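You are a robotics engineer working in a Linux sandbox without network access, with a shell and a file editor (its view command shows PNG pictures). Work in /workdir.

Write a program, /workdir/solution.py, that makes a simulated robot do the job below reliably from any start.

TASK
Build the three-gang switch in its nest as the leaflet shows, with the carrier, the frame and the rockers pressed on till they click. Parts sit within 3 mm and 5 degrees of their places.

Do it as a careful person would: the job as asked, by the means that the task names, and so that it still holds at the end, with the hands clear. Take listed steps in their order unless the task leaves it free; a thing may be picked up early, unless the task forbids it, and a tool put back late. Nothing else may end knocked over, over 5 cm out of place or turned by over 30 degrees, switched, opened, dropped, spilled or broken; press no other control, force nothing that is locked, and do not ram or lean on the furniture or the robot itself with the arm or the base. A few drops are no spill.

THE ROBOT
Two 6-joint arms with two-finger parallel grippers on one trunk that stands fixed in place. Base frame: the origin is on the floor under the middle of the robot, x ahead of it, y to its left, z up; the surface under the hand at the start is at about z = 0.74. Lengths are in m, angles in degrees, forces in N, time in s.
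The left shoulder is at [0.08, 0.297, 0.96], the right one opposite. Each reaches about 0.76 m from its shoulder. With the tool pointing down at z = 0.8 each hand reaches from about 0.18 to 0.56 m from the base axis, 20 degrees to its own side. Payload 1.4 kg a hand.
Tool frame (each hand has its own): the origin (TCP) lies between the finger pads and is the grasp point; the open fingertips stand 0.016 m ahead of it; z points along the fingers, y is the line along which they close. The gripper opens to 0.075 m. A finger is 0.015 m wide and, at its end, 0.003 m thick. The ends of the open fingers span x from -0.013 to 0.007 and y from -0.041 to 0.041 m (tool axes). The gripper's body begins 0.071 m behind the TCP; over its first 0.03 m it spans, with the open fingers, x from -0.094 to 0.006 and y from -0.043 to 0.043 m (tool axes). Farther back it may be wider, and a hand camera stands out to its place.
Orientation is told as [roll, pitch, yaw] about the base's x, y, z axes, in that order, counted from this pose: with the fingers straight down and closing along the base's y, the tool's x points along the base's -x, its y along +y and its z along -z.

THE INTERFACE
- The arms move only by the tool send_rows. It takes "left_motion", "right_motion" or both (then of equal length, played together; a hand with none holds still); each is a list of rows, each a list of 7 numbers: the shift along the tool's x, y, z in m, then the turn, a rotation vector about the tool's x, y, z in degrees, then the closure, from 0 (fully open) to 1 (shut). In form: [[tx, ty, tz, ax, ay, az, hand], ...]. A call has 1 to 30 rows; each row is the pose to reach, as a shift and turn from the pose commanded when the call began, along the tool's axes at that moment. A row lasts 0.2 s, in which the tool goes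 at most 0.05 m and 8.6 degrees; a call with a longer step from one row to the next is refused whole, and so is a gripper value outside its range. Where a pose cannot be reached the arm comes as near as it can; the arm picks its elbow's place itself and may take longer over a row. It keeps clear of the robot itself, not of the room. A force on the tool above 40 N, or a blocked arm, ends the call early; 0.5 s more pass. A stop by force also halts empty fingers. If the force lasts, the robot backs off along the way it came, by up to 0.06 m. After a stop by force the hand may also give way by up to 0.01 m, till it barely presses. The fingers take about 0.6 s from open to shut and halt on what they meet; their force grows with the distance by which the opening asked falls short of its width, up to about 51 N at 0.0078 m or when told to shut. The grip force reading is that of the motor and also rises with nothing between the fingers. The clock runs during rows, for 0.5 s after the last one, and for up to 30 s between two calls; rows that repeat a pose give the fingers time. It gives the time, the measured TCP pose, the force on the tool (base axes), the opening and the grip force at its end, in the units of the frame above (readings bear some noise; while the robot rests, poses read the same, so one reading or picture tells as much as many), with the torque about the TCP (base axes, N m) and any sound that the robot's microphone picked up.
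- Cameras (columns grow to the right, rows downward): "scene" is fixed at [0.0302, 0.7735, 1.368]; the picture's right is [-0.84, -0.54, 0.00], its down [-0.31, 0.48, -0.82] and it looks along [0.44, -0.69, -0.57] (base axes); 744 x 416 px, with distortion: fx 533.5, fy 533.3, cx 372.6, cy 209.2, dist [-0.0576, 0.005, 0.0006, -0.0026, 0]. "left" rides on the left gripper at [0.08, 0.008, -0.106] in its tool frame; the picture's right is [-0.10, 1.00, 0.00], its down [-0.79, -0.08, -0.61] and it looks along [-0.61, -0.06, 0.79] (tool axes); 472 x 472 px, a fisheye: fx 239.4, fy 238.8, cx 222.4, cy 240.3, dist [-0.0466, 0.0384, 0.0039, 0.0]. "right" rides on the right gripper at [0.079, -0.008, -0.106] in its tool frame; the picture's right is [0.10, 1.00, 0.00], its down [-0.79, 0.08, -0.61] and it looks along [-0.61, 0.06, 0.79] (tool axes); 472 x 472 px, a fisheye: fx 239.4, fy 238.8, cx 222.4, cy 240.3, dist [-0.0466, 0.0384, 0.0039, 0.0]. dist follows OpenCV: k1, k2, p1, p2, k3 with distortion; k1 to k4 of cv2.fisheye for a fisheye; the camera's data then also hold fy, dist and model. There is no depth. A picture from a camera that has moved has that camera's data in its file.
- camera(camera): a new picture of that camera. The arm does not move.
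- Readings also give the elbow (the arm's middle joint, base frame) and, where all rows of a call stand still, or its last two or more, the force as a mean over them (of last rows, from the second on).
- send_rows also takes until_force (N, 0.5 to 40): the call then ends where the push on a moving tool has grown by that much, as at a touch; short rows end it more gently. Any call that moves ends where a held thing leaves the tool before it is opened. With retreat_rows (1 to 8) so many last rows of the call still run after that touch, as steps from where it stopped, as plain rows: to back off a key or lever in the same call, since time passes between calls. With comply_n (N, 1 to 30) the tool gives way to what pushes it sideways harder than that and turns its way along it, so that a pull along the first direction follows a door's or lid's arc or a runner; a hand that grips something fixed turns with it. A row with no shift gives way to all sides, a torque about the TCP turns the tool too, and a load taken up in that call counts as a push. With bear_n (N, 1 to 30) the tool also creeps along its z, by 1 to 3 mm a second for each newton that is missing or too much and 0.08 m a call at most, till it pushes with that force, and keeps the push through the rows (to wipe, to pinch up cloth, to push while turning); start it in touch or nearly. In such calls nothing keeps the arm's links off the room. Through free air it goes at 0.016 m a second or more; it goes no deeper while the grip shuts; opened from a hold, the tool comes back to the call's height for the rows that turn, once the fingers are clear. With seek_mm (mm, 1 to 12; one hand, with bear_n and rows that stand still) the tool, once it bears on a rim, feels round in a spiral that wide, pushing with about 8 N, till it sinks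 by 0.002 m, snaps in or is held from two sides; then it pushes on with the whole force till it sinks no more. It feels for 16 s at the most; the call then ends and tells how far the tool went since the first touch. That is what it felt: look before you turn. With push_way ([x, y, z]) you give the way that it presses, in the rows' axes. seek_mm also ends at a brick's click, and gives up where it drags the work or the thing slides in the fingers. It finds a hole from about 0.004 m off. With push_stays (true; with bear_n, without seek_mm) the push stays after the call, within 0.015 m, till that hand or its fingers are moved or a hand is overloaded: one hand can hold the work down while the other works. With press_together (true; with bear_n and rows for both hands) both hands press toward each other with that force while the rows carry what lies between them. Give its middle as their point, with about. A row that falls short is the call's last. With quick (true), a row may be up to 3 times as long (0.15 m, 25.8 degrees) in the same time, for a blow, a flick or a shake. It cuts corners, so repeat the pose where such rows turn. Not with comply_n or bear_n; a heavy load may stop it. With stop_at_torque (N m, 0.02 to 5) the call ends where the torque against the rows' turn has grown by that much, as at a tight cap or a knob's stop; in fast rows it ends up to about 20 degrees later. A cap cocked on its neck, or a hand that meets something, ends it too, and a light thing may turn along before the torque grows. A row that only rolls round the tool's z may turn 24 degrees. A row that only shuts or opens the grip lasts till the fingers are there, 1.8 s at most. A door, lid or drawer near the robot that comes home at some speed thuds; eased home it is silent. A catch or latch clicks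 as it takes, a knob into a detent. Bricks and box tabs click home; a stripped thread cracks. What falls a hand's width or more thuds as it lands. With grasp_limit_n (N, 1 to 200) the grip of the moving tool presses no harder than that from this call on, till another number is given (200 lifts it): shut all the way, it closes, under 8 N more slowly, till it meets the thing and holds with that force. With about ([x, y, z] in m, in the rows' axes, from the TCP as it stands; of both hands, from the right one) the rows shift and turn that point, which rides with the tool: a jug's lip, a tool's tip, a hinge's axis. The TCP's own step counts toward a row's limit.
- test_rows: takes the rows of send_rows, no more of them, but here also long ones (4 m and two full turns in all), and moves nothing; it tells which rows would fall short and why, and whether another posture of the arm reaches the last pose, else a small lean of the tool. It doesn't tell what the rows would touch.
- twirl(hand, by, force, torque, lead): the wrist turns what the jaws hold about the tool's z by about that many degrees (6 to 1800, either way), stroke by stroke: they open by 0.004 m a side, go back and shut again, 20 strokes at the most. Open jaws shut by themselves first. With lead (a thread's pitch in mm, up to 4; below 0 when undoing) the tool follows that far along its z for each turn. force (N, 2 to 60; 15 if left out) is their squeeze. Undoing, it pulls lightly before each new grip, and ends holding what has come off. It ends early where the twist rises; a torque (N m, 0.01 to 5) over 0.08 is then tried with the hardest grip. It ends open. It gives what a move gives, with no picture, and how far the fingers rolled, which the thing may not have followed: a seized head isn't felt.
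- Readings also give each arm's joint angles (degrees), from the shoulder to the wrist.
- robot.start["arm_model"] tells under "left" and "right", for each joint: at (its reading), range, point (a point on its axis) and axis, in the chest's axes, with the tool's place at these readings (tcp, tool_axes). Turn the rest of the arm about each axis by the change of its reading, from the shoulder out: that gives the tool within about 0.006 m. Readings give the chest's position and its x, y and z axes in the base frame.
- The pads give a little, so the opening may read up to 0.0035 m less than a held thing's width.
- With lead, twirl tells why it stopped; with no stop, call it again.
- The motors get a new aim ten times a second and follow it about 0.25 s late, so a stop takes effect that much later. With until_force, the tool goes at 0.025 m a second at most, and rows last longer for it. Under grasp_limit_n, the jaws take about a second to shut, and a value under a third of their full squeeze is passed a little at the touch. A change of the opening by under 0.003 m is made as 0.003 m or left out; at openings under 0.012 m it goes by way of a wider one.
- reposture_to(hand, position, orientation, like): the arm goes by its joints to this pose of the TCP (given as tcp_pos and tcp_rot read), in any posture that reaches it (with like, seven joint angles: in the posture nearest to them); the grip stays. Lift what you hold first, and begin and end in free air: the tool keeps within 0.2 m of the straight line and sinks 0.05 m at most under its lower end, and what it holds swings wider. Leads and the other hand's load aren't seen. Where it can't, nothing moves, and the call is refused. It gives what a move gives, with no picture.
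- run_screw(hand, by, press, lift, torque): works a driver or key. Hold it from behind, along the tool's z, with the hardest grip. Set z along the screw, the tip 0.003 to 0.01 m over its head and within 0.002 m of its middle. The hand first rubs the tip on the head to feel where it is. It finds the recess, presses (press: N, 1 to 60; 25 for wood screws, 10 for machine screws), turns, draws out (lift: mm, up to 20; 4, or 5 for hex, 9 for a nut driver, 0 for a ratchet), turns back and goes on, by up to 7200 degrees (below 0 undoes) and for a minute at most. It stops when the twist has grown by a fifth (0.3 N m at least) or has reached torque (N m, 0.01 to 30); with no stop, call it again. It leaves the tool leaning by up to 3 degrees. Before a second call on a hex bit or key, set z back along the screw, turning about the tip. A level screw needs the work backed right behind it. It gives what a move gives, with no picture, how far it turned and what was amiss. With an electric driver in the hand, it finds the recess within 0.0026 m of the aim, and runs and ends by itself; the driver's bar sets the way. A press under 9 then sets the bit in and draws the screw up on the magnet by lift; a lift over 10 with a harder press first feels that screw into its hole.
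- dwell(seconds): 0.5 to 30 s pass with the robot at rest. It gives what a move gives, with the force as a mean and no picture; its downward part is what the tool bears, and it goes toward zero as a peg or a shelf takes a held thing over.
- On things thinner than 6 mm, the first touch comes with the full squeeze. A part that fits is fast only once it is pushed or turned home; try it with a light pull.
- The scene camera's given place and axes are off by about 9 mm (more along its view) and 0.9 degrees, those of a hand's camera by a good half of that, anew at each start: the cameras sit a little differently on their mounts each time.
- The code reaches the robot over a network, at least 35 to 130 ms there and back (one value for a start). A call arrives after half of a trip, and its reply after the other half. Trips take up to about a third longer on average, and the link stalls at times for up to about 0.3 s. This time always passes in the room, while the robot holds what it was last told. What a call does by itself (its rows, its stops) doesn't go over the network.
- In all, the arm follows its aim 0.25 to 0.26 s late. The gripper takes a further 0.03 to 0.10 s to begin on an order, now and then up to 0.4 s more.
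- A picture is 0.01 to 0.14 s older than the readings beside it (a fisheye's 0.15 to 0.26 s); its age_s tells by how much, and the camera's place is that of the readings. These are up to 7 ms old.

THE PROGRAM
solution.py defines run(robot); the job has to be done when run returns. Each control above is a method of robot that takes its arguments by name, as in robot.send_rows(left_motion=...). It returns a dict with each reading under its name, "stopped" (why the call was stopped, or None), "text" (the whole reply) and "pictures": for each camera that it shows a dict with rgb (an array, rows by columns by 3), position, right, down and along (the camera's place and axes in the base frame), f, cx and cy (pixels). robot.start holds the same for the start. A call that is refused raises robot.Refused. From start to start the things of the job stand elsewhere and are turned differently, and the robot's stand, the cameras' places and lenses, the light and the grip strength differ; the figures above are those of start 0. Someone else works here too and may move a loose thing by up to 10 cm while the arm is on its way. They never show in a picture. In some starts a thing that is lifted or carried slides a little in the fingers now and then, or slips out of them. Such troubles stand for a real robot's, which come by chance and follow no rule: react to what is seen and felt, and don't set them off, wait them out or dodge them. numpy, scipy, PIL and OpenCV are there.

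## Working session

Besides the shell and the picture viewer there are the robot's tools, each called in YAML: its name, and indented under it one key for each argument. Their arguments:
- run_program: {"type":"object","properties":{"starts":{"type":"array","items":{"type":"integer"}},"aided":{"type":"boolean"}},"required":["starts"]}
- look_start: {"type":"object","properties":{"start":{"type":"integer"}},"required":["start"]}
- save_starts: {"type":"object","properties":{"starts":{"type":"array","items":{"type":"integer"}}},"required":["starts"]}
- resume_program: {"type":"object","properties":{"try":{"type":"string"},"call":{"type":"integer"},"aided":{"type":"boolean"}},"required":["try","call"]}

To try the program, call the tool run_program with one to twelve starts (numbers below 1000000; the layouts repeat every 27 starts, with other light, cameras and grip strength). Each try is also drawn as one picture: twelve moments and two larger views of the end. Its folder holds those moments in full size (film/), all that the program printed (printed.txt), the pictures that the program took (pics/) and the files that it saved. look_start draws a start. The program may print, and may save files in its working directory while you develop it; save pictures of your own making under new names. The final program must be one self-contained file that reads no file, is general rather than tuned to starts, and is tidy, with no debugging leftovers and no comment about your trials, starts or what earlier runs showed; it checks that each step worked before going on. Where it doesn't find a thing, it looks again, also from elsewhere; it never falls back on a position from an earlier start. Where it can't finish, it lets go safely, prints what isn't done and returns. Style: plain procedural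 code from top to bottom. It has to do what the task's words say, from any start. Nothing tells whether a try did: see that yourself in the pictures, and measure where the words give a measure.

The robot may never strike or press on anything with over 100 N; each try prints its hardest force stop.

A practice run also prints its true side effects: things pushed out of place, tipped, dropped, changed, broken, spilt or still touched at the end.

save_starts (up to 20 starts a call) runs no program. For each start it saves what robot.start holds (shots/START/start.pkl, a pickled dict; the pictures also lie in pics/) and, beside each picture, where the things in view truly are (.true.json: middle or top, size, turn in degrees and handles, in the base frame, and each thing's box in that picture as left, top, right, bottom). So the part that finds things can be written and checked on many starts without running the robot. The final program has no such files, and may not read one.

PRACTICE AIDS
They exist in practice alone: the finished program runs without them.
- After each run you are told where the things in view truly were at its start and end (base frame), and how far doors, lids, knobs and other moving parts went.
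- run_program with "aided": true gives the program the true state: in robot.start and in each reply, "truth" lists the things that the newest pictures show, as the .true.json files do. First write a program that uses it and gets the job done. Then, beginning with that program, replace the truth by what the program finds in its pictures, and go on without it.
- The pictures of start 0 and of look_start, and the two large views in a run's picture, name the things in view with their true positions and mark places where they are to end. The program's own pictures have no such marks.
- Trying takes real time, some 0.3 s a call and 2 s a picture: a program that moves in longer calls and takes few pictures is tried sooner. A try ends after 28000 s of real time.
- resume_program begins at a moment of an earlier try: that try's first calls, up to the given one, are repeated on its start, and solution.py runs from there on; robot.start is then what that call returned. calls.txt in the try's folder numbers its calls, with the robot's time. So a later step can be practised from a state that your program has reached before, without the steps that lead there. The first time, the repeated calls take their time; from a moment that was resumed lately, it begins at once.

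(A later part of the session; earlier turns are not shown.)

```bash
cd /workdir; cat lib4.py
```

```text
from lib3 import *

# ---------------------------------------------------------------- pushing with soft joints

STIFFNESS = np.array([80, 80, 80, 10, 10, 10.0])
NONE, DOWNWARD = np.zeros(3), np.array([0, 0, -1.0])


def pushing(hand, T, force, at, shake):
    """The motor pose with which the tool, truly at T, presses with this force at that point."""
    q = inverse(hand, motor_pose(hand, T))[0]
    back = inv(forward(hand, q))
    torques = [(apply(forward(hand, q + step) @ back, at) - at) @ force / 1e-5 for step in np.eye(6) * 1e-5]
    return forward(hand, q - S.droop[hand] + torques / STIFFNESS + STICKING * shake)


def stroke(hand, stages, shake=0.6):
    """Go through stages, each the rows that it takes, a tool pose, a force and the point where that acts."""
    rows = []
    for (_, A, force_a, at_a), (count, B, force_b, at_b) in zip(stages, stages[1:]):
        for share in np.arange(1, count + 1) / count:
            rows.append(pushing(hand, blend(A, B, share), force_a + share * (force_b - force_a), at_a + share * (at_b - at_a),
                                shake * (-1) ** len(rows)))
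    return play(hand, rows)


def rise(hand, height):
    """Straight up from where the tool is."""
    T = where(hand)
    return play(hand, [motor_pose(hand, drawn_in(hand, shift(z=z) @ T)) for z in height * np.array([0, 0.1, 0.25, 0.45, 0.7, 1])])


def use(hand):
    """Get the other arm out of the way."""
    if S.working not in (hand, None):
        park(S.working, OPEN)
    S.working = hand


# ---------------------------------------------------------------- taking and laying down

def hand_for(at):
    return "left" if at[1] + 0.08 * SIDE.get(S.working, 0) > 0 else "right"


def look_at(hand, at, distance, aside=0, least_tilt=0):
    """A picture of a place from nearby, as steep as the arm's reach allows and, if it can, from aside."""
    use(hand)
    out = at - arm_base(hand)
    for share, tilt in itertools.product((1, 0.5, 0), range(least_tilt, 60, 4)):
        T = lifted(viewpoint(hand, at, np.degrees(np.arctan2(out[1], out[0])) + share * aside, tilt, distance, 12), SAFE - 0.012)
        if reachable(hand, T):
            break
    travel(hand, T, OPEN)
    return look(hand)


def note_neighbours(pic, part, moved):
    """Place the things around a part anew from the picture in which it seemed to have moved by so much."""
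    for other in without(S.loose + S.fixtures, part):
        if norm((other.pose - part.pose)[:2, 3]) < 0.06 + norm(size_of(other.kind) + size_of(part.kind)) / 2:
            T, score = max((refit(pic, other.kind, shift(*share * moved[:2]) @ other.pose, off=0.012) for share in (0, 1)),
                           key=lambda found: found[1])
            if score > 0.62 and (other.kind != part.kind or norm((T - part.pose)[:2, 3]) > 0.012):
                other.pose = T


def still_there(hand, part):
    """Look at a loose part from nearby, twice if it may have toppled, and note how it lies now."""
    at, distance = centre_of(part.kind, part.pose), 0.155 + norm(size_of(part.kind)) / 2
    pics = [look_at(hand, at, distance)]
    found = recognise(pics, part.kind, at, 0.02, True)
    if found.score < 0.62 or not part.upright:
        pics.append(look_at(hand, at, distance - 0.02, 50 * SIDE[hand] * np.sign(at[1] * SIDE[hand] - 0.3), 25))
        found = recognise(pics, part.kind, at, 0.02, False, rest_of(part))
    note("close", part.kind, "%.2f" % found.score, r1(at[:2], 3), "up %.1f" % found.pose[2, 2], r1(centre_of(part.kind, found.pose) - at, 3), part=(part.kind, found.pose))
    leaning = propped(pics, part) if found.score < 0.56 and part.kind not in LARGE else None
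    part.leans = bool(leaning and leaning.score > 0.85)
    found = leaning if part.leans else found
    if found.score < 0.52:
        return False
    part.pose, part.upright = found.pose, found.upright
    note_neighbours(pics[0], part, centre_of(part.kind, part.pose) - at)
    return True


def between_pads(held, grip):
    """The pose nearest to held that the pads allow: the grip's, but slid and turned in their plane."""
    slid = held @ grip
    x, _, z = apply(slid, TIP)
    return shift(x, 0, z) @ turn("y", np.degrees(np.arctan2(slid[0, 2], slid[2, 2]))) @ shift(*-TIP) @ inv(grip)


def fit_held(pic, kind, held, spread, reaches=(2, 1.5, 1, 1, 0.7, 0.7)):
    """Fit the part in the hand; spread counts about and along level axes at the fingertips."""
    down = pic["pose"][2, :3] @ S.mount[pic["hand"]][:3, :3].T * -1
    frame = shift(*TIP) @ turn("y", np.degrees(np.arctan2(down[0], down[2])))
    views = [(pic, S.mount[pic["hand"]], MODELS[kind], covered_in(pic))]
    held, edges = fit_edges(views, frame, spread, reaches, inv(frame) @ held)
    return (edges + shape_score(pic, kind, pic["pose"] @ inv(S.mount[pic["hand"]]) @ held)) / 2, held


def best_fit(fits):
    return max(fits, key=lambda fit: fit[0])


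def roomy_gap(tool, gaps, things):
    """The first of the openings that leaves the hand room at this pose, else the one that leaves most."""
    gaps = np.minimum(gaps, OPEN)
    tools = np.tile(tool, (len(gaps), 1, 1))
    return gaps[np.argmax(np.minimum(np.minimum(clearance(tools, gaps, things), headroom(tools, gaps)), 2.5 * MM))]


def note_grip(hand, kind, expected, reach):
    """Fit the part between the shut fingers while it still stands on its support."""
    pic, along = look(hand), where(hand)[:3, :3].T @ np.cross(where(hand)[:3, 1], DOWNWARD)
    _, held = best_fit(fit_held(pic, kind, shift(*along * slide * MM) @ expected, (0.25, 0.3, 0.25, 1.5, 0.5, 0.5))
                       for slide in range(-reach, reach + 1, 3))
    note("shut %.2f" % _, tw(held @ inv(expected)), part=(kind, where(hand) @ held))
    S.held = SimpleNamespace(kind=kind, pose=held, width=width(hand), corners=corners(HULLS[kind]).reshape(-1, 3),
                             taken_from=where(hand) @ held)
    S.held.edges = cross_edges(pic, held)


def hover(hand, part, tool, gap):
    """Bring the hand over a loose part, with the tool's pose given in the part's frame, and find the part from there."""
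    use(hand)
    for _ in range(2):
        if not travel(hand, shift(z=0.026) @ part.pose @ tool, gap, ease=True):
            return False
        pic, before = look(hand), part.pose
        T, score = refit(pic, part.kind, before, height_doubt=0.5)
        if score < 0.65:
            T, score = max((T, score), refit(pic, part.kind, before, off=0.022), key=lambda found: found[1])
        note("pre %.2f" % score, tw(inv(part.pose) @ T), part=(part.kind, T))
        if score < 0.5:
            return False
        part.pose, part.upright = T, False
        if norm((T - before)[:3, 3]) < 0.012:
            break
    return True


def drag(plan):
    """Hook the shut fingertips into a part, or shut them around it, and pull it over the mat."""
    hand, part, slide = plan.hand, plan.part, plan.place @ inv(plan.part.pose)
    level = part.pose[2, 3]
    if not hover(hand, part, plan.path[0], min(plan.gap + 0.008, OPEN)):
        return
    tool = part.pose @ plan.path[0]
    at, above_it = apply(tool, LOWER_TIP), shift(z=0.012) @ tool
    if settle(hand, above_it, (2 * MM, 2 * MM, 4 * MM), plan.gap, plan.gap, np.zeros(3)):
        if plan.gap:
            settle(hand, tool, 2 * MM, plan.gap, plan.gap, np.zeros(3))
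            play(hand, [S.command[hand]] * 3, 0)
        else:
            stroke(hand, [(0, above_it, NONE, at), (6, tool, DOWNWARD, at)])
        note("caught %.1f" % (width(hand) / MM), r1((where(hand) - tool)[:3, 3] / MM))
        stroke(hand, [(4, T, DOWNWARD, apply(T, LOWER_TIP)) for T in part.pose @ plan.path])
        play(hand, [S.command[hand]] * 3, plan.gap)
        note("dragged", r1((where(hand) - tool)[:3, 3] / MM), force_of(hand))
        part.pose = slide @ part.pose
    part.pose[2, 3] = level
    rise(hand, 0.04)


def reachable_skew(plan, gap):
    """The skew nearest to the planned one at which the hand has reach and room for the part as it lies now, or None."""
    for more in (0, 3, -3, 6, -6, 9, -9, 12, -12):
        tool = skewed(plan.part, plan.skew + more) @ grips_of(plan.part.kind).poses[plan.grip]
        if reachable(plan.hand, tool, 4 * MM) and (not more or clearance(tool[None], gap, obstacles(plan.part))[0] > 0):
            return plan.skew + more
    return None


def take(plan):
    """Grip a loose part and lift it. Returns whether it is in the hand."""
    hand, part, kind = plan.hand, plan.part, plan.part.kind
    grip, wide = grips_of(kind).poses[plan.grip], grips_of(kind).widths[plan.grip]
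    gap = roomy_gap(skewed(part, plan.skew) @ grip, opening(wide, plan.skew) + np.arange(12, -1, -3) * MM, obstacles(part))
    if plan.way == "off":
        use(hand)
        travel(hand, shift(z=0.026) @ skewed(part, plan.skew) @ grip, gap, ease=True)
    elif not hover(hand, part, inv(part.pose) @ skewed(part, plan.skew) @ grip, gap):
        return False
    skew = reachable_skew(plan, gap)
    note("skew", skew) if skew != plan.skew else None
    if skew is None:
        return False
    goal, tight = skewed(part, skew) @ grip, np.clip((gap - wide) / 6, 0.7 * MM, 2.5 * MM)
    lead, narrow = np.zeros(3), gap if plan.way == "off" else min(gap, max(opening(wide, skew) - 4 * MM, wide + 7 * MM))
    if (settle(hand, shift(z=0.018) @ goal, (tight, tight, 4 * MM), gap, gap, lead)
            and settle(hand, goal, 1.4 * MM, gap, narrow, lead)):
        before = where(hand)
        play(hand, [S.command[hand]] * 3, 0)
        jump = (where(hand) - before)[:3, 3]
        note("off", r1((before - goal)[:3, 3] / MM), "jump", r1(jump / MM), "w %.1f" % ((width(hand) - wide) / MM))
        if width(hand) > 2 * MM if plan.way == "off" else -3.8 * MM < width(hand) - wide < (0.03 if skew else 1.5 * MM):
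            now = shift(*jump[:2] / 2, max(jump[2], 0) / 2) @ skewed(part, skew)
            note_grip(hand, kind, between_pads(inv(where(hand)) @ now, grip), 12 if abs(skew) > 6 else 3)
            S.loose, S.doubted = without(S.loose, part), []
            rise(hand, 0.035)
            return holding(hand)
        S.doubted += [rest_of(part)] * (width(hand) > 2 * MM)
        play(hand, [S.command[hand]], gap)
    rise(hand, 0.04)
    return False


def holding(hand):
    """Whether the part is still between the fingers."""
    if S.held and width(hand) < S.held.width - 2.5 * MM:
        note("DROPPED", S.held.kind, r1(where(hand)[:3, 3], 3))
        S.held = None
    return S.held is not None


def cross_edges(pic, held):
    """The share of the held part's edges that run from finger to finger and show where they should."""
    model = MODELS[S.held.kind]
    model = picked(model, np.abs(model.ways @ held[1, :3]) > 0.9)
    _, _, _, weights, worth = match_edges(pic, inv(S.mount[pic["hand"]]) @ held, model, 0.8, covered_in(pic))
    return weights.sum() / (worth.sum() + 1e-9)


def follow_large(pic):
    """A large part shows its whole pose in every picture."""
    kind, sight = S.held.kind, centre_of(S.held.kind, S.held.pose) - S.mount[pic["hand"]][:3, 3]
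    guesses = [shift(*sight * share) @ shift(*TIP) @ turn("y", pitch) @ shift(*-TIP) @ S.held.pose
               for share, pitch in itertools.product((-0.025, 0, 0.025), (-8, -4, 0, 4, 8))]
    _, held = best_fit(fit_held(pic, kind, T, (2, 2, 2, 3, 3, 3), (4, 3, 2, 1.5, 1, 1, 0.7, 0.7)) for T in guesses)
    note("held %.2f" % _, tw(inv(S.held.pose) @ held))
    S.held.pose = held


def follow(pic):
    """Follow the held part if it has slid or turned between the pads."""
    if S.held.kind in LARGE:
        return follow_large(pic)
    kind, now = S.held.kind, cross_edges(pic, S.held.pose)
    moved = [shift(*TIP) @ shift(z=slide * MM) @ turn("y", pitch) @ shift(*-TIP) @ S.held.pose
             for slide, pitch in itertools.product((-3, 0, 3, 6), (-8, 0, 8))]
    _, held = best_fit(fit_held(pic, kind, T, (0.2, 4, 0.2, 0.7, 0.4, 1.5)) for T in moved)
    slid = now < 0.5 * S.held.edges and cross_edges(pic, held) > now + 0.25
    note("held %.2f %.2f %.2f" % (S.held.edges, now, cross_edges(pic, held)), tw(inv(shift(*TIP)) @ held @ inv(S.held.pose) @ shift(*TIP)), "SLID" * bool(slid))
    if slid:
        S.held.pose, S.held.edges = held, cross_edges(pic, held)


def let_go(hand, tool):
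    """Open the fingers, as far as there is room with the tool at this pose, and rise."""
    play(hand, [reading(hand)] * 2)
    play(hand, [S.command[hand]] * 3, roomy_gap(tool, S.held.width + np.array([20, 16, 13, 11, 9, 7.5, 6]) * MM, obstacles()))
    S.held = None
    rise(hand, 0.035)


def lay_down(hand, T):
    """Put the held part on the table at T or, if the hand does not get there, where it came from."""
    for T in (T, S.held.taken_from):
        if travel(hand, shift(z=0.012) @ T @ inv(S.held.pose), ease=True) or not holding(hand):
            break
    if not holding(hand):
        return
    follow(look(hand))
    kind, tool, at = S.held.kind, T @ inv(S.held.pose), centre_of(S.held.kind, T)
    stroke(hand, [(0, shift(z=0.012) @ tool, NONE, at), (8, tool, NONE, at), (6, shift(z=-2 * MM) @ tool, DOWNWARD, at)])
    miss = where(hand) @ S.held.pose - T
    note("laid", tw(inv(T) @ where(hand) @ S.held.pose))
    let_go(hand, tool)
    S.loose.insert(0, SimpleNamespace(kind=kind, pose=shift(*miss[:2, 3]) @ T, upright=False))


# ---------------------------------------------------------------- putting parts on their seats

def placed(model, T):
    return SimpleNamespace(**dict(vars(model), points=model.points + T[:3, 3], boxes=model.boxes + T[:3, 3]))


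def nest_model():
    return joined([EMPTY_NEST] + [placed(MODELS[kind], seat_of(kind, number)) for kind, number in S.built])


def nest_seen(pic, kind=None, T=None):
    """The nest's pose as this picture shows it, perhaps with a part at T in the way. Notes in the picture whether it does."""
    covered = covered_in(pic).astype(np.uint8)
    for box in corners(HULLS[kind] + [[-1.5 * MM], [1.5 * MM]]) if kind else ():
        fill(covered, pic, inv(pic["pose"]) @ T, box)
    nest, score = fit_nest(pic, inv(pic["pose"]) @ S.nest, nest_model(), 12, covered > 0)
    note("nest %.2f" % score, nest=pic["pose"] @ nest)
    pic["shows_nest"] = score > 0.4
    return pic["pose"] @ nest if pic["shows_nest"] else S.nest


def seat_seen(pic, seat):
    """The seat's true pose as this picture shows it."""
    return nest_seen(pic, S.held.kind, where(pic["hand"]) @ S.held.pose) @ seat


def miss_of(hand, seat):
    """The held part's pose in the frame of its seat."""
    miss = inv(seat) @ where(hand) @ S.held.pose
    note("miss", tw(miss), part=(S.held.kind, seat @ miss))
    return miss


def feel_in(hand, seat, landed):
    """Bear on the rim with the held part, circle and rock it till its chamfers take it in, and sink it."""
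    fit, grip = FITS[S.held.kind], inv(S.held.pose)
    length, depth, height = np.array(fit["lead"]) * MM
    rim = seat @ shift(z=(fit["depth"] - 1) * MM + height)
    # A peg leads with its low edge, a cap trails it.
    rock_x, rock_y = np.minimum(np.degrees(0.8 * MM / np.array([depth, length])), 3) * (-1 if "press" in fit else 1)
    push = 3 if S.held.kind in LARGE else 2.2

    def stage(rows, z, down, x=0.0, y=0.0):
        T = rim @ turn("y", rock_y * x) @ turn("x", -rock_x * y) @ shift(z=z * MM - height)
        return rows, T @ grip, seat[:3, :3] @ [push * x, push * y, -down], rim[:3, 3]

    stages = [stage(0, 0, 4)] if landed else [stage(0, 5, 0), stage(4, 0, 0), stage(3, 0, 4)]
    if not landed:
        move(hand, stages[0][1])
    for k in range(18):
        share = min(1, (k + 1) / 4, (18 - k) / 8)
        stages.append(stage(1, 0, 4, share * np.cos(k * np.pi / 3), share * np.sin(k * np.pi / 3)))
    return stroke(hand, stages + [stage(4, 1 - fit["depth"], 4)])


def raise_along_sight(hand, height):
    """Take the held part to be higher than was thought, at a place that looks the same to the camera."""
    sight = (centre_of(S.held.kind, S.held.pose) - S.mount[hand][:3, 3]) * [1, 0, 1]
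    S.held.pose = shift(*sight * height / min(where(hand)[2, :3] @ sight, -0.5 * norm(sight))) @ S.held.pose
    note("anchored %.1f" % (height / MM))


def work_in(hand, seat, lead):
    """Land the held part on its rim and work it in, mending the aim by sight. Returns whether it is in.

    lead is how far beside the seat the landing is aimed; it is improved in place.
    """
    kind, anchored, last = S.held.kind, False, None
    depth, pic = FITS[kind]["depth"] * MM, look(hand)
    follow(pic)
    aim = seat_seen(pic, seat) @ shift(*lead)
    for step in range(4):
        smooth = feel_in(hand, aim, step > 0)
        if not holding(hand):
            break
        pic = look(hand)
        seen = seat_seen(pic, seat)
        miss = miss_of(hand, seen)
        off, sunk = norm(miss[:2, 3]), depth - miss[2, 3]
        if kind in LARGE:
            follow_large(pic)
            now = miss_of(hand, seen)
            is_in = norm(now[:2, 3]) + 0.05 * abs(now[1, 0]) < (1.3 + 0.15 * step) * MM and now[2, 3] < depth
        else:
            is_in = (off < 3.5 * MM and sunk > (0.36 if step and not anchored else 0.5) * depth
                     or off < 7 * MM and sunk > 6.5 * MM and "press" not in FITS[kind])
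        if is_in:
            return True
        if not smooth or sunk < -5 * MM or off > 8 * MM:
            lead -= miss[:2, 3] * min(0.5, 2.5 * MM / off)
            break
        if step and off > 2.5 * MM and norm((miss - last)[:2, 3]) < 0.4 * off:
            lead -= 0.7 * miss[:2, 3]
            break
        # The rim's height is known, which tells how far off along the line of sight the part was judged.
        too_low = sunk - np.interp(off, (1.2 * MM, 3 * MM), (0.6 * MM, -0.3 * MM))
        if not anchored and kind not in LARGE and off < 5 * MM and (too_low < -MM or step and abs(too_low) > 0.8 * MM):
            raise_along_sight(hand, np.clip(0.85 * too_low, -3 * MM, 3 * MM))
            anchored = True
        aim, last = aim @ shift(*-miss[:2, 3]) @ turn("z", -yaw_of(miss) * (kind in LARGE)), miss
    return False


def put_on(hand, seat):
    """Work the held part onto its seat, given in the nest's frame. Returns whether it is on."""
    lead = np.zeros(2)
    for _ in range(4):
        tool = S.nest @ seat @ inv(S.held.pose)
        if not reachable(hand, tool, 0):
            break
        there = travel(hand, shift(z=FITS[S.held.kind]["depth"] * MM + 0.013) @ tool, ease=True)
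        if there and holding(hand) and work_in(hand, seat, lead):
            return True
        rise(hand, 0.015)
        if not holding(hand):
            break
    return False


def bear_down(hand, T, at, most):
    """Come down on a point and press it ever harder, till something clicks."""
    clicks, stages = S.clicks, [(0, shift(z=0.005) @ T, NONE, at), (4, T, NONE, at), (3, T, 4 * DOWNWARD, at)]
    move(hand, stages[0][1])
    stroke(hand, stages)
    for push in range(8, most + 1, 4):
        stages.append((4, T, push * DOWNWARD, at))
        done = stroke(hand, stages[-2:], 0.4)
        note("press", push, force_of(hand), tw(inv(T) @ where(hand)), sound())
        if not done:
            return
        if S.clicks > clicks:
            break
    stroke(hand, [stages[-1], (6, T, NONE, at)], 0)


def press_home(kind, number, force):
    """Press a part that lies on its seat with the fingertips."""
    top = seat_of(kind, number) @ shift(z=size_of(kind)[2] + 2 * MM)
    tools = [top @ flip @ aimed((0, 0, 0), 0, tilt) @ shift(*-LOWER_TIP) for flip in FLIPS for tilt in range(6, 48, 3)]
    hand, T = min(itertools.product(HANDS, tools), key=lambda way: strain(way[0], S.nest @ way[1]) + abs(tilt_of(way[1])) / 15)
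    use(hand)
    travel(hand, shift(z=0.015) @ S.nest @ T, FITS[kind].get("press", 2) * MM, ease=True)
    nest = nest_seen(look(hand), kind, S.nest @ seat_of(kind, number))
    bear_down(hand, nest @ T, (nest @ top)[:3, 3], force)
    rise(hand, 0.035)


@functools.cache
def skin_of(kind):
    """Points on the part's faces, away from their edges."""
    points = []
    for (low, high), axis, side in itertools.product(MODELS[kind].boxes, range(3), (-1, 1)):
        middle, half = (low + high) / 2, (high - low) / 2
        steps = [np.linspace(-1, 1, 1 + int(size / (1.5 * MM))) * max(size - 1.5 * MM, 0) for size in half]
        steps[axis] = [side * (half[axis] + 0.1 * MM)]
        points += list(middle + np.array(list(itertools.product(*steps))))
    return np.array(points)[::1 + len(points) // 1500]


def among_assembly(kind, T):
    """The part's model with all that may hide it when it is at T in the nest's frame."""
    boxes = [apply(inv(T) @ P, corners(boxes)) for P, boxes in assembly(np.eye(4))]
    boxes = [np.stack([points.min(1), points.max(1)], 1) for points in boxes]
    return SimpleNamespace(**dict(vars(MODELS[kind]), boxes=np.vstack([MODELS[kind].boxes] + boxes)))


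def registered(pic, kind=None, T=None):
    """The picture with its pose taken from the nest's edges, perhaps with a part at T in the way."""
    seen = nest_seen(pic, kind, T)
    return dict(pic, pose=S.nest @ inv(seen) @ pic["pose"])


def nest_views(hand, kind=None, T=None):
    """Close pictures of the whole nest from two sides."""
    use(hand)
    pics = []
    for heading in (0, -80):
        for tilt in range(20, 50, 3):
            goal = lifted(viewpoint(hand, S.nest[:3, 3], heading * SIDE[hand], tilt, 0.18, 11), SAFE - 0.012)
            if reachable(hand, goal):
                break
        travel(hand, goal, OPEN)
        pics.append(registered(look(hand), kind, T))
    return pics


def height_in(pics, kind, seat):
    """How high the part stands over its seat in these pictures; endless if it is not there."""
    fits = []
    for T in (shift(z=height * MM) @ seat for height in range(-1, 12, 2)):
        views = [(pic, pic["pose"], among_assembly(kind, T), covered_in(pic)) for pic in pics]
        fits.append(fit_edges(views, S.nest @ T, (0.7, 0.7, 0.7, 0.3, 0.3, 1), (1.5, 1, 1, 0.7, 0.7))[::-1])
    edges, T = best_fit(fits)
    boxes = among_assembly(kind, inv(S.nest) @ T).boxes
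    red, blue, _ = chroma(np.vstack([colours_at(pic, T, skin_of(kind), boxes) for pic in pics]))
    warm = np.sum(red - blue > 0.35) / (len(red) + 1)
    note("after", r1([fit[0] for fit in fits], 2), "warm %.2f" % warm, tw(inv(S.nest @ seat) @ T))
    return (inv(S.nest @ seat) @ T)[2, 3] if edges > 0.52 and (warm > 0.35 or kind in ("carrier", "toggle", "rocker")) else np.inf


def height_over_seat(kind, number):
    """Look at the seat from three sides to tell how high the part stands over it. Also returns the nest's views."""
    seat = seat_of(kind, number)
    near = registered(look(S.working), kind, S.nest @ seat)
    views = nest_views(S.working, kind, S.nest @ seat)
    return height_in([pic for pic in [near] + views if pic["shows_nest"]] or views, kind, seat), views


# ---------------------------------------------------------------- parts that have fallen onto other things

def depths(eye, ways, T, boxes):
    """How far along each ray the nearest of the boxes at the pose T lies; endless if none does."""
    eye, ways = apply(inv(T), eye), (ways @ T[:3, :3] + 1e-10)[:, None]
    a, b = (boxes[:, 0] - eye) / ways, (boxes[:, 1] - eye) / ways
    enters, leaves = np.minimum(a, b).max(2), np.maximum(a, b).min(2)
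    return np.where(enters < leaves, enters, np.inf).min(1)


def patch_with_rays(pic, at, half, count):
    """A cut-out with its eye, its rays, and how far along each of them the assembly or the table lies."""
    patch = patch_around(pic, at, half, count)
    u, v = np.meshgrid(*[(np.arange(count) - (count - 1) / 2) / patch.focal] * 2)
    patch.eye, patch.ways = patch.view[:3, 3], np.dstack([u, v, np.ones_like(u)]).reshape(-1, 3) @ patch.view[:3, :3].T
    patch.far = np.min([depths(patch.eye, patch.ways, T, boxes) for T, boxes in assembly(S.nest)]
                       + [(TABLE - patch.eye[2]) / np.minimum(patch.ways[:, 2], -0.1)], 0)
    return patch


def changes(pic, before):
    """A cut-out of the nest in which all that differs from an earlier picture is marked."""
    patch = patch_with_rays(pic, S.nest[:3, 3], 0.125, 280)
    pixels = project(before, apply(inv(before["pose"]), patch.eye + patch.ways * patch.far[:, None])).reshape(*patch.valid.shape, 2)
    old, new = (np.dstack(chroma(rgb)) for rgb in (cv2.remap(balanced(before), np.float32(pixels), None, cv2.INTER_LINEAR), patch.rgb))
    # Shadows darken a little, so darkening has to be strong to count.
    more = np.maximum((new - cv2.dilate(old, np.ones((3, 3)))) / [0.1, 0.1, 0.22],
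                      (cv2.erode(old, np.ones((3, 3))) - new) / [0.1, 0.1, 0.5])
    patch.valid &= in_view(before, pixels) & ~lookup(covered_in(before), pixels)
    for other in S.loose + S.fixtures:
        patch.valid &= shadow(patch, other.pose, HULLS[other.kind] + [[-4 * MM], [4 * MM]]) < 0.5
    solid_there = np.maximum(not_mat(patch.rgb), above(-new[..., 2], 0.6, 0.1))
    patch.marked = cv2.medianBlur(np.float32(above(more.max(2), 1, 0.3) * solid_there * patch.valid), 3)
    return patch


def support_gap(points, things):
    """How far each point is from the table and the things."""
    return np.min([points[:, 2] - TABLE] + [distances(T, boxes, points) for T, boxes in things], 0)


def most_marked(patches, points, radius):
    """The point around which most is marked in all cut-outs."""
    amount = np.ones(len(points))
    for patch in patches:
        sight = apply(inv(patch.view), points)
        pixels = sight[:, :2] / sight[:, 2:] * patch.focal + (patch.count - 1) / 2
        amount *= 0.1 + lookup(cv2.GaussianBlur(patch.marked, (0, 0), radius / 2 / 0.0009), pixels)
    return points[amount.argmax()]


def agreement(kind, T, samples):
    """How well the part at T, as far as the assembly does not hide it, covers just what is marked."""
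    both, either = 0, 0.1 * sum(len(marked) for *_, marked in samples) / 4
    for eye, ways, far, marked in samples:
        shows = depths(eye, ways, T, MODELS[kind].boxes) < far
        both, either = both + 2 * marked[shows].sum(), either + marked.sum() + shows.sum()
    return both / either


def tumbled(kind, pics, patches, points, things):
    """The part near one of the points, in whatever pose on the things it fits the marks best; with a score for how sure that is."""
    radius, samples, dice = norm(size_of(kind)) / 2, [], np.random.default_rng(0)
    at = most_marked(patches, points[support_gap(points, things) < radius], radius)
    for patch in patches:
        aside = norm(np.cross(patch.ways, at - patch.eye), axis=1) / norm(patch.ways, axis=1)
        near = dice.permutation(np.nonzero(patch.valid.ravel() & (aside < 1.2 * radius + 0.005))[0])[:1200]
        samples.append((patch.eye, patch.ways[near], patch.far[near], patch.marked.ravel()[near]))
    if sum(marked.sum() / (len(marked) + 1) for *_, marked in samples) < 0.08:
        return SimpleNamespace(score=0)
    tries = [shift(*at) @ turn("z", yaw) @ pose(rest[:3, :3]) @ shift(*-middle_of(kind))
             for rest in rests_of(kind) for yaw in yaw_of(S.nest) + np.arange(0, 180 if abs(rest[2, 2]) > 0.99 else 360, 22.5)]
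    tries = [(agreement(kind, T, samples), T) for T in tries]
    for keep, count, reach in ((40, 20, 0.004), (20, 50, 0.0025), (8, 120, 0.0012), (4, 150, 0.0006)):
        tries = sorted(tries, key=lambda found: -found[0])[:keep]
        for k, _ in itertools.product(range(len(tries)), range(count)):
            centre = shift(*centre_of(kind, tries[k][1]))
            T = centre @ twist(dice.normal(size=6) * reach / np.repeat([radius, 1.5], 3)) @ inv(centre) @ tries[k][1]
            tries[k] = best_fit([tries[k], (agreement(kind, T, samples), T)])
    fits = []
    for _, T in tries:
        level = shift(*centre_of(kind, T))
        views = [(pic, pic["pose"], among_assembly(kind, inv(S.nest) @ T), covered_in(pic)) for pic in pics]
        T, edges = fit_edges(views, level, (4, 4, 4, 1, 1, 1), (2, 1.5, 1, 1, 0.7), inv(level) @ T)
        fits.append((agreement(kind, T, samples) + 0.3 * edges + 0.05 * sum(dots_score(pic, kind, T) for pic in pics), T))
    score, T = best_fit(fits)
    score *= support_gap(apply(T, skin_of(kind)), things).min() < 0.006
    note("FOUND", kind, r1([fit[0] for fit in fits], 2), r1(centre_of(kind, T), 3), "up %.2f" % T[2, 2], part=(kind, T))
    return SimpleNamespace(kind=kind, pose=T, score=score, upright=False)


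def astray(kind):
    """The part that has come to lie on the nest since that was last seen in order."""
    pics = nest_views(S.in_order[0]["hand"])
    points = apply(S.nest, np.mgrid[-90:91:3, -60:61:3, -21:46:3].reshape(3, -1).T * MM)
    return tumbled(kind, pics, [changes(pic, before) for pic, before in zip(pics, S.in_order)], points, assembly(S.nest))


def propped(pics, part):
    """A loose part that may lean on another thing or lie on it: it is what suits its colour better than that thing's."""
    at = centre_of(part.kind, part.pose)
    if min(distances(T, boxes, [at])[0] for T, boxes in obstacles(part)) > norm(size_of(part.kind)) / 2 + 0.01:
        return SimpleNamespace(score=0)
    patches = [patch_with_rays(pic, at, 0.09, 200) for pic in pics]
    for patch in patches:
        own = showing(patch, part.kind)[1]
        for other in without(S.loose + S.fixtures, part):
            there = shadow(patch, other.pose, HULLS[other.kind] + [[-5 * MM], [5 * MM]]) > 0.5
            own = own * ~(there & (likeness(other.kind, patch.rgb) >= own))
        patch.marked = cv2.morphologyEx(np.float32(above(own, 0.1, 0.04)), cv2.MORPH_CLOSE, np.ones((5, 5)))
    points = np.mgrid[-24:25:2, -24:25:2, 4:41:2].reshape(3, -1).T * MM + [*at[:2], TABLE]
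    return tumbled(part.kind, pics, patches, points, obstacles(part))
```

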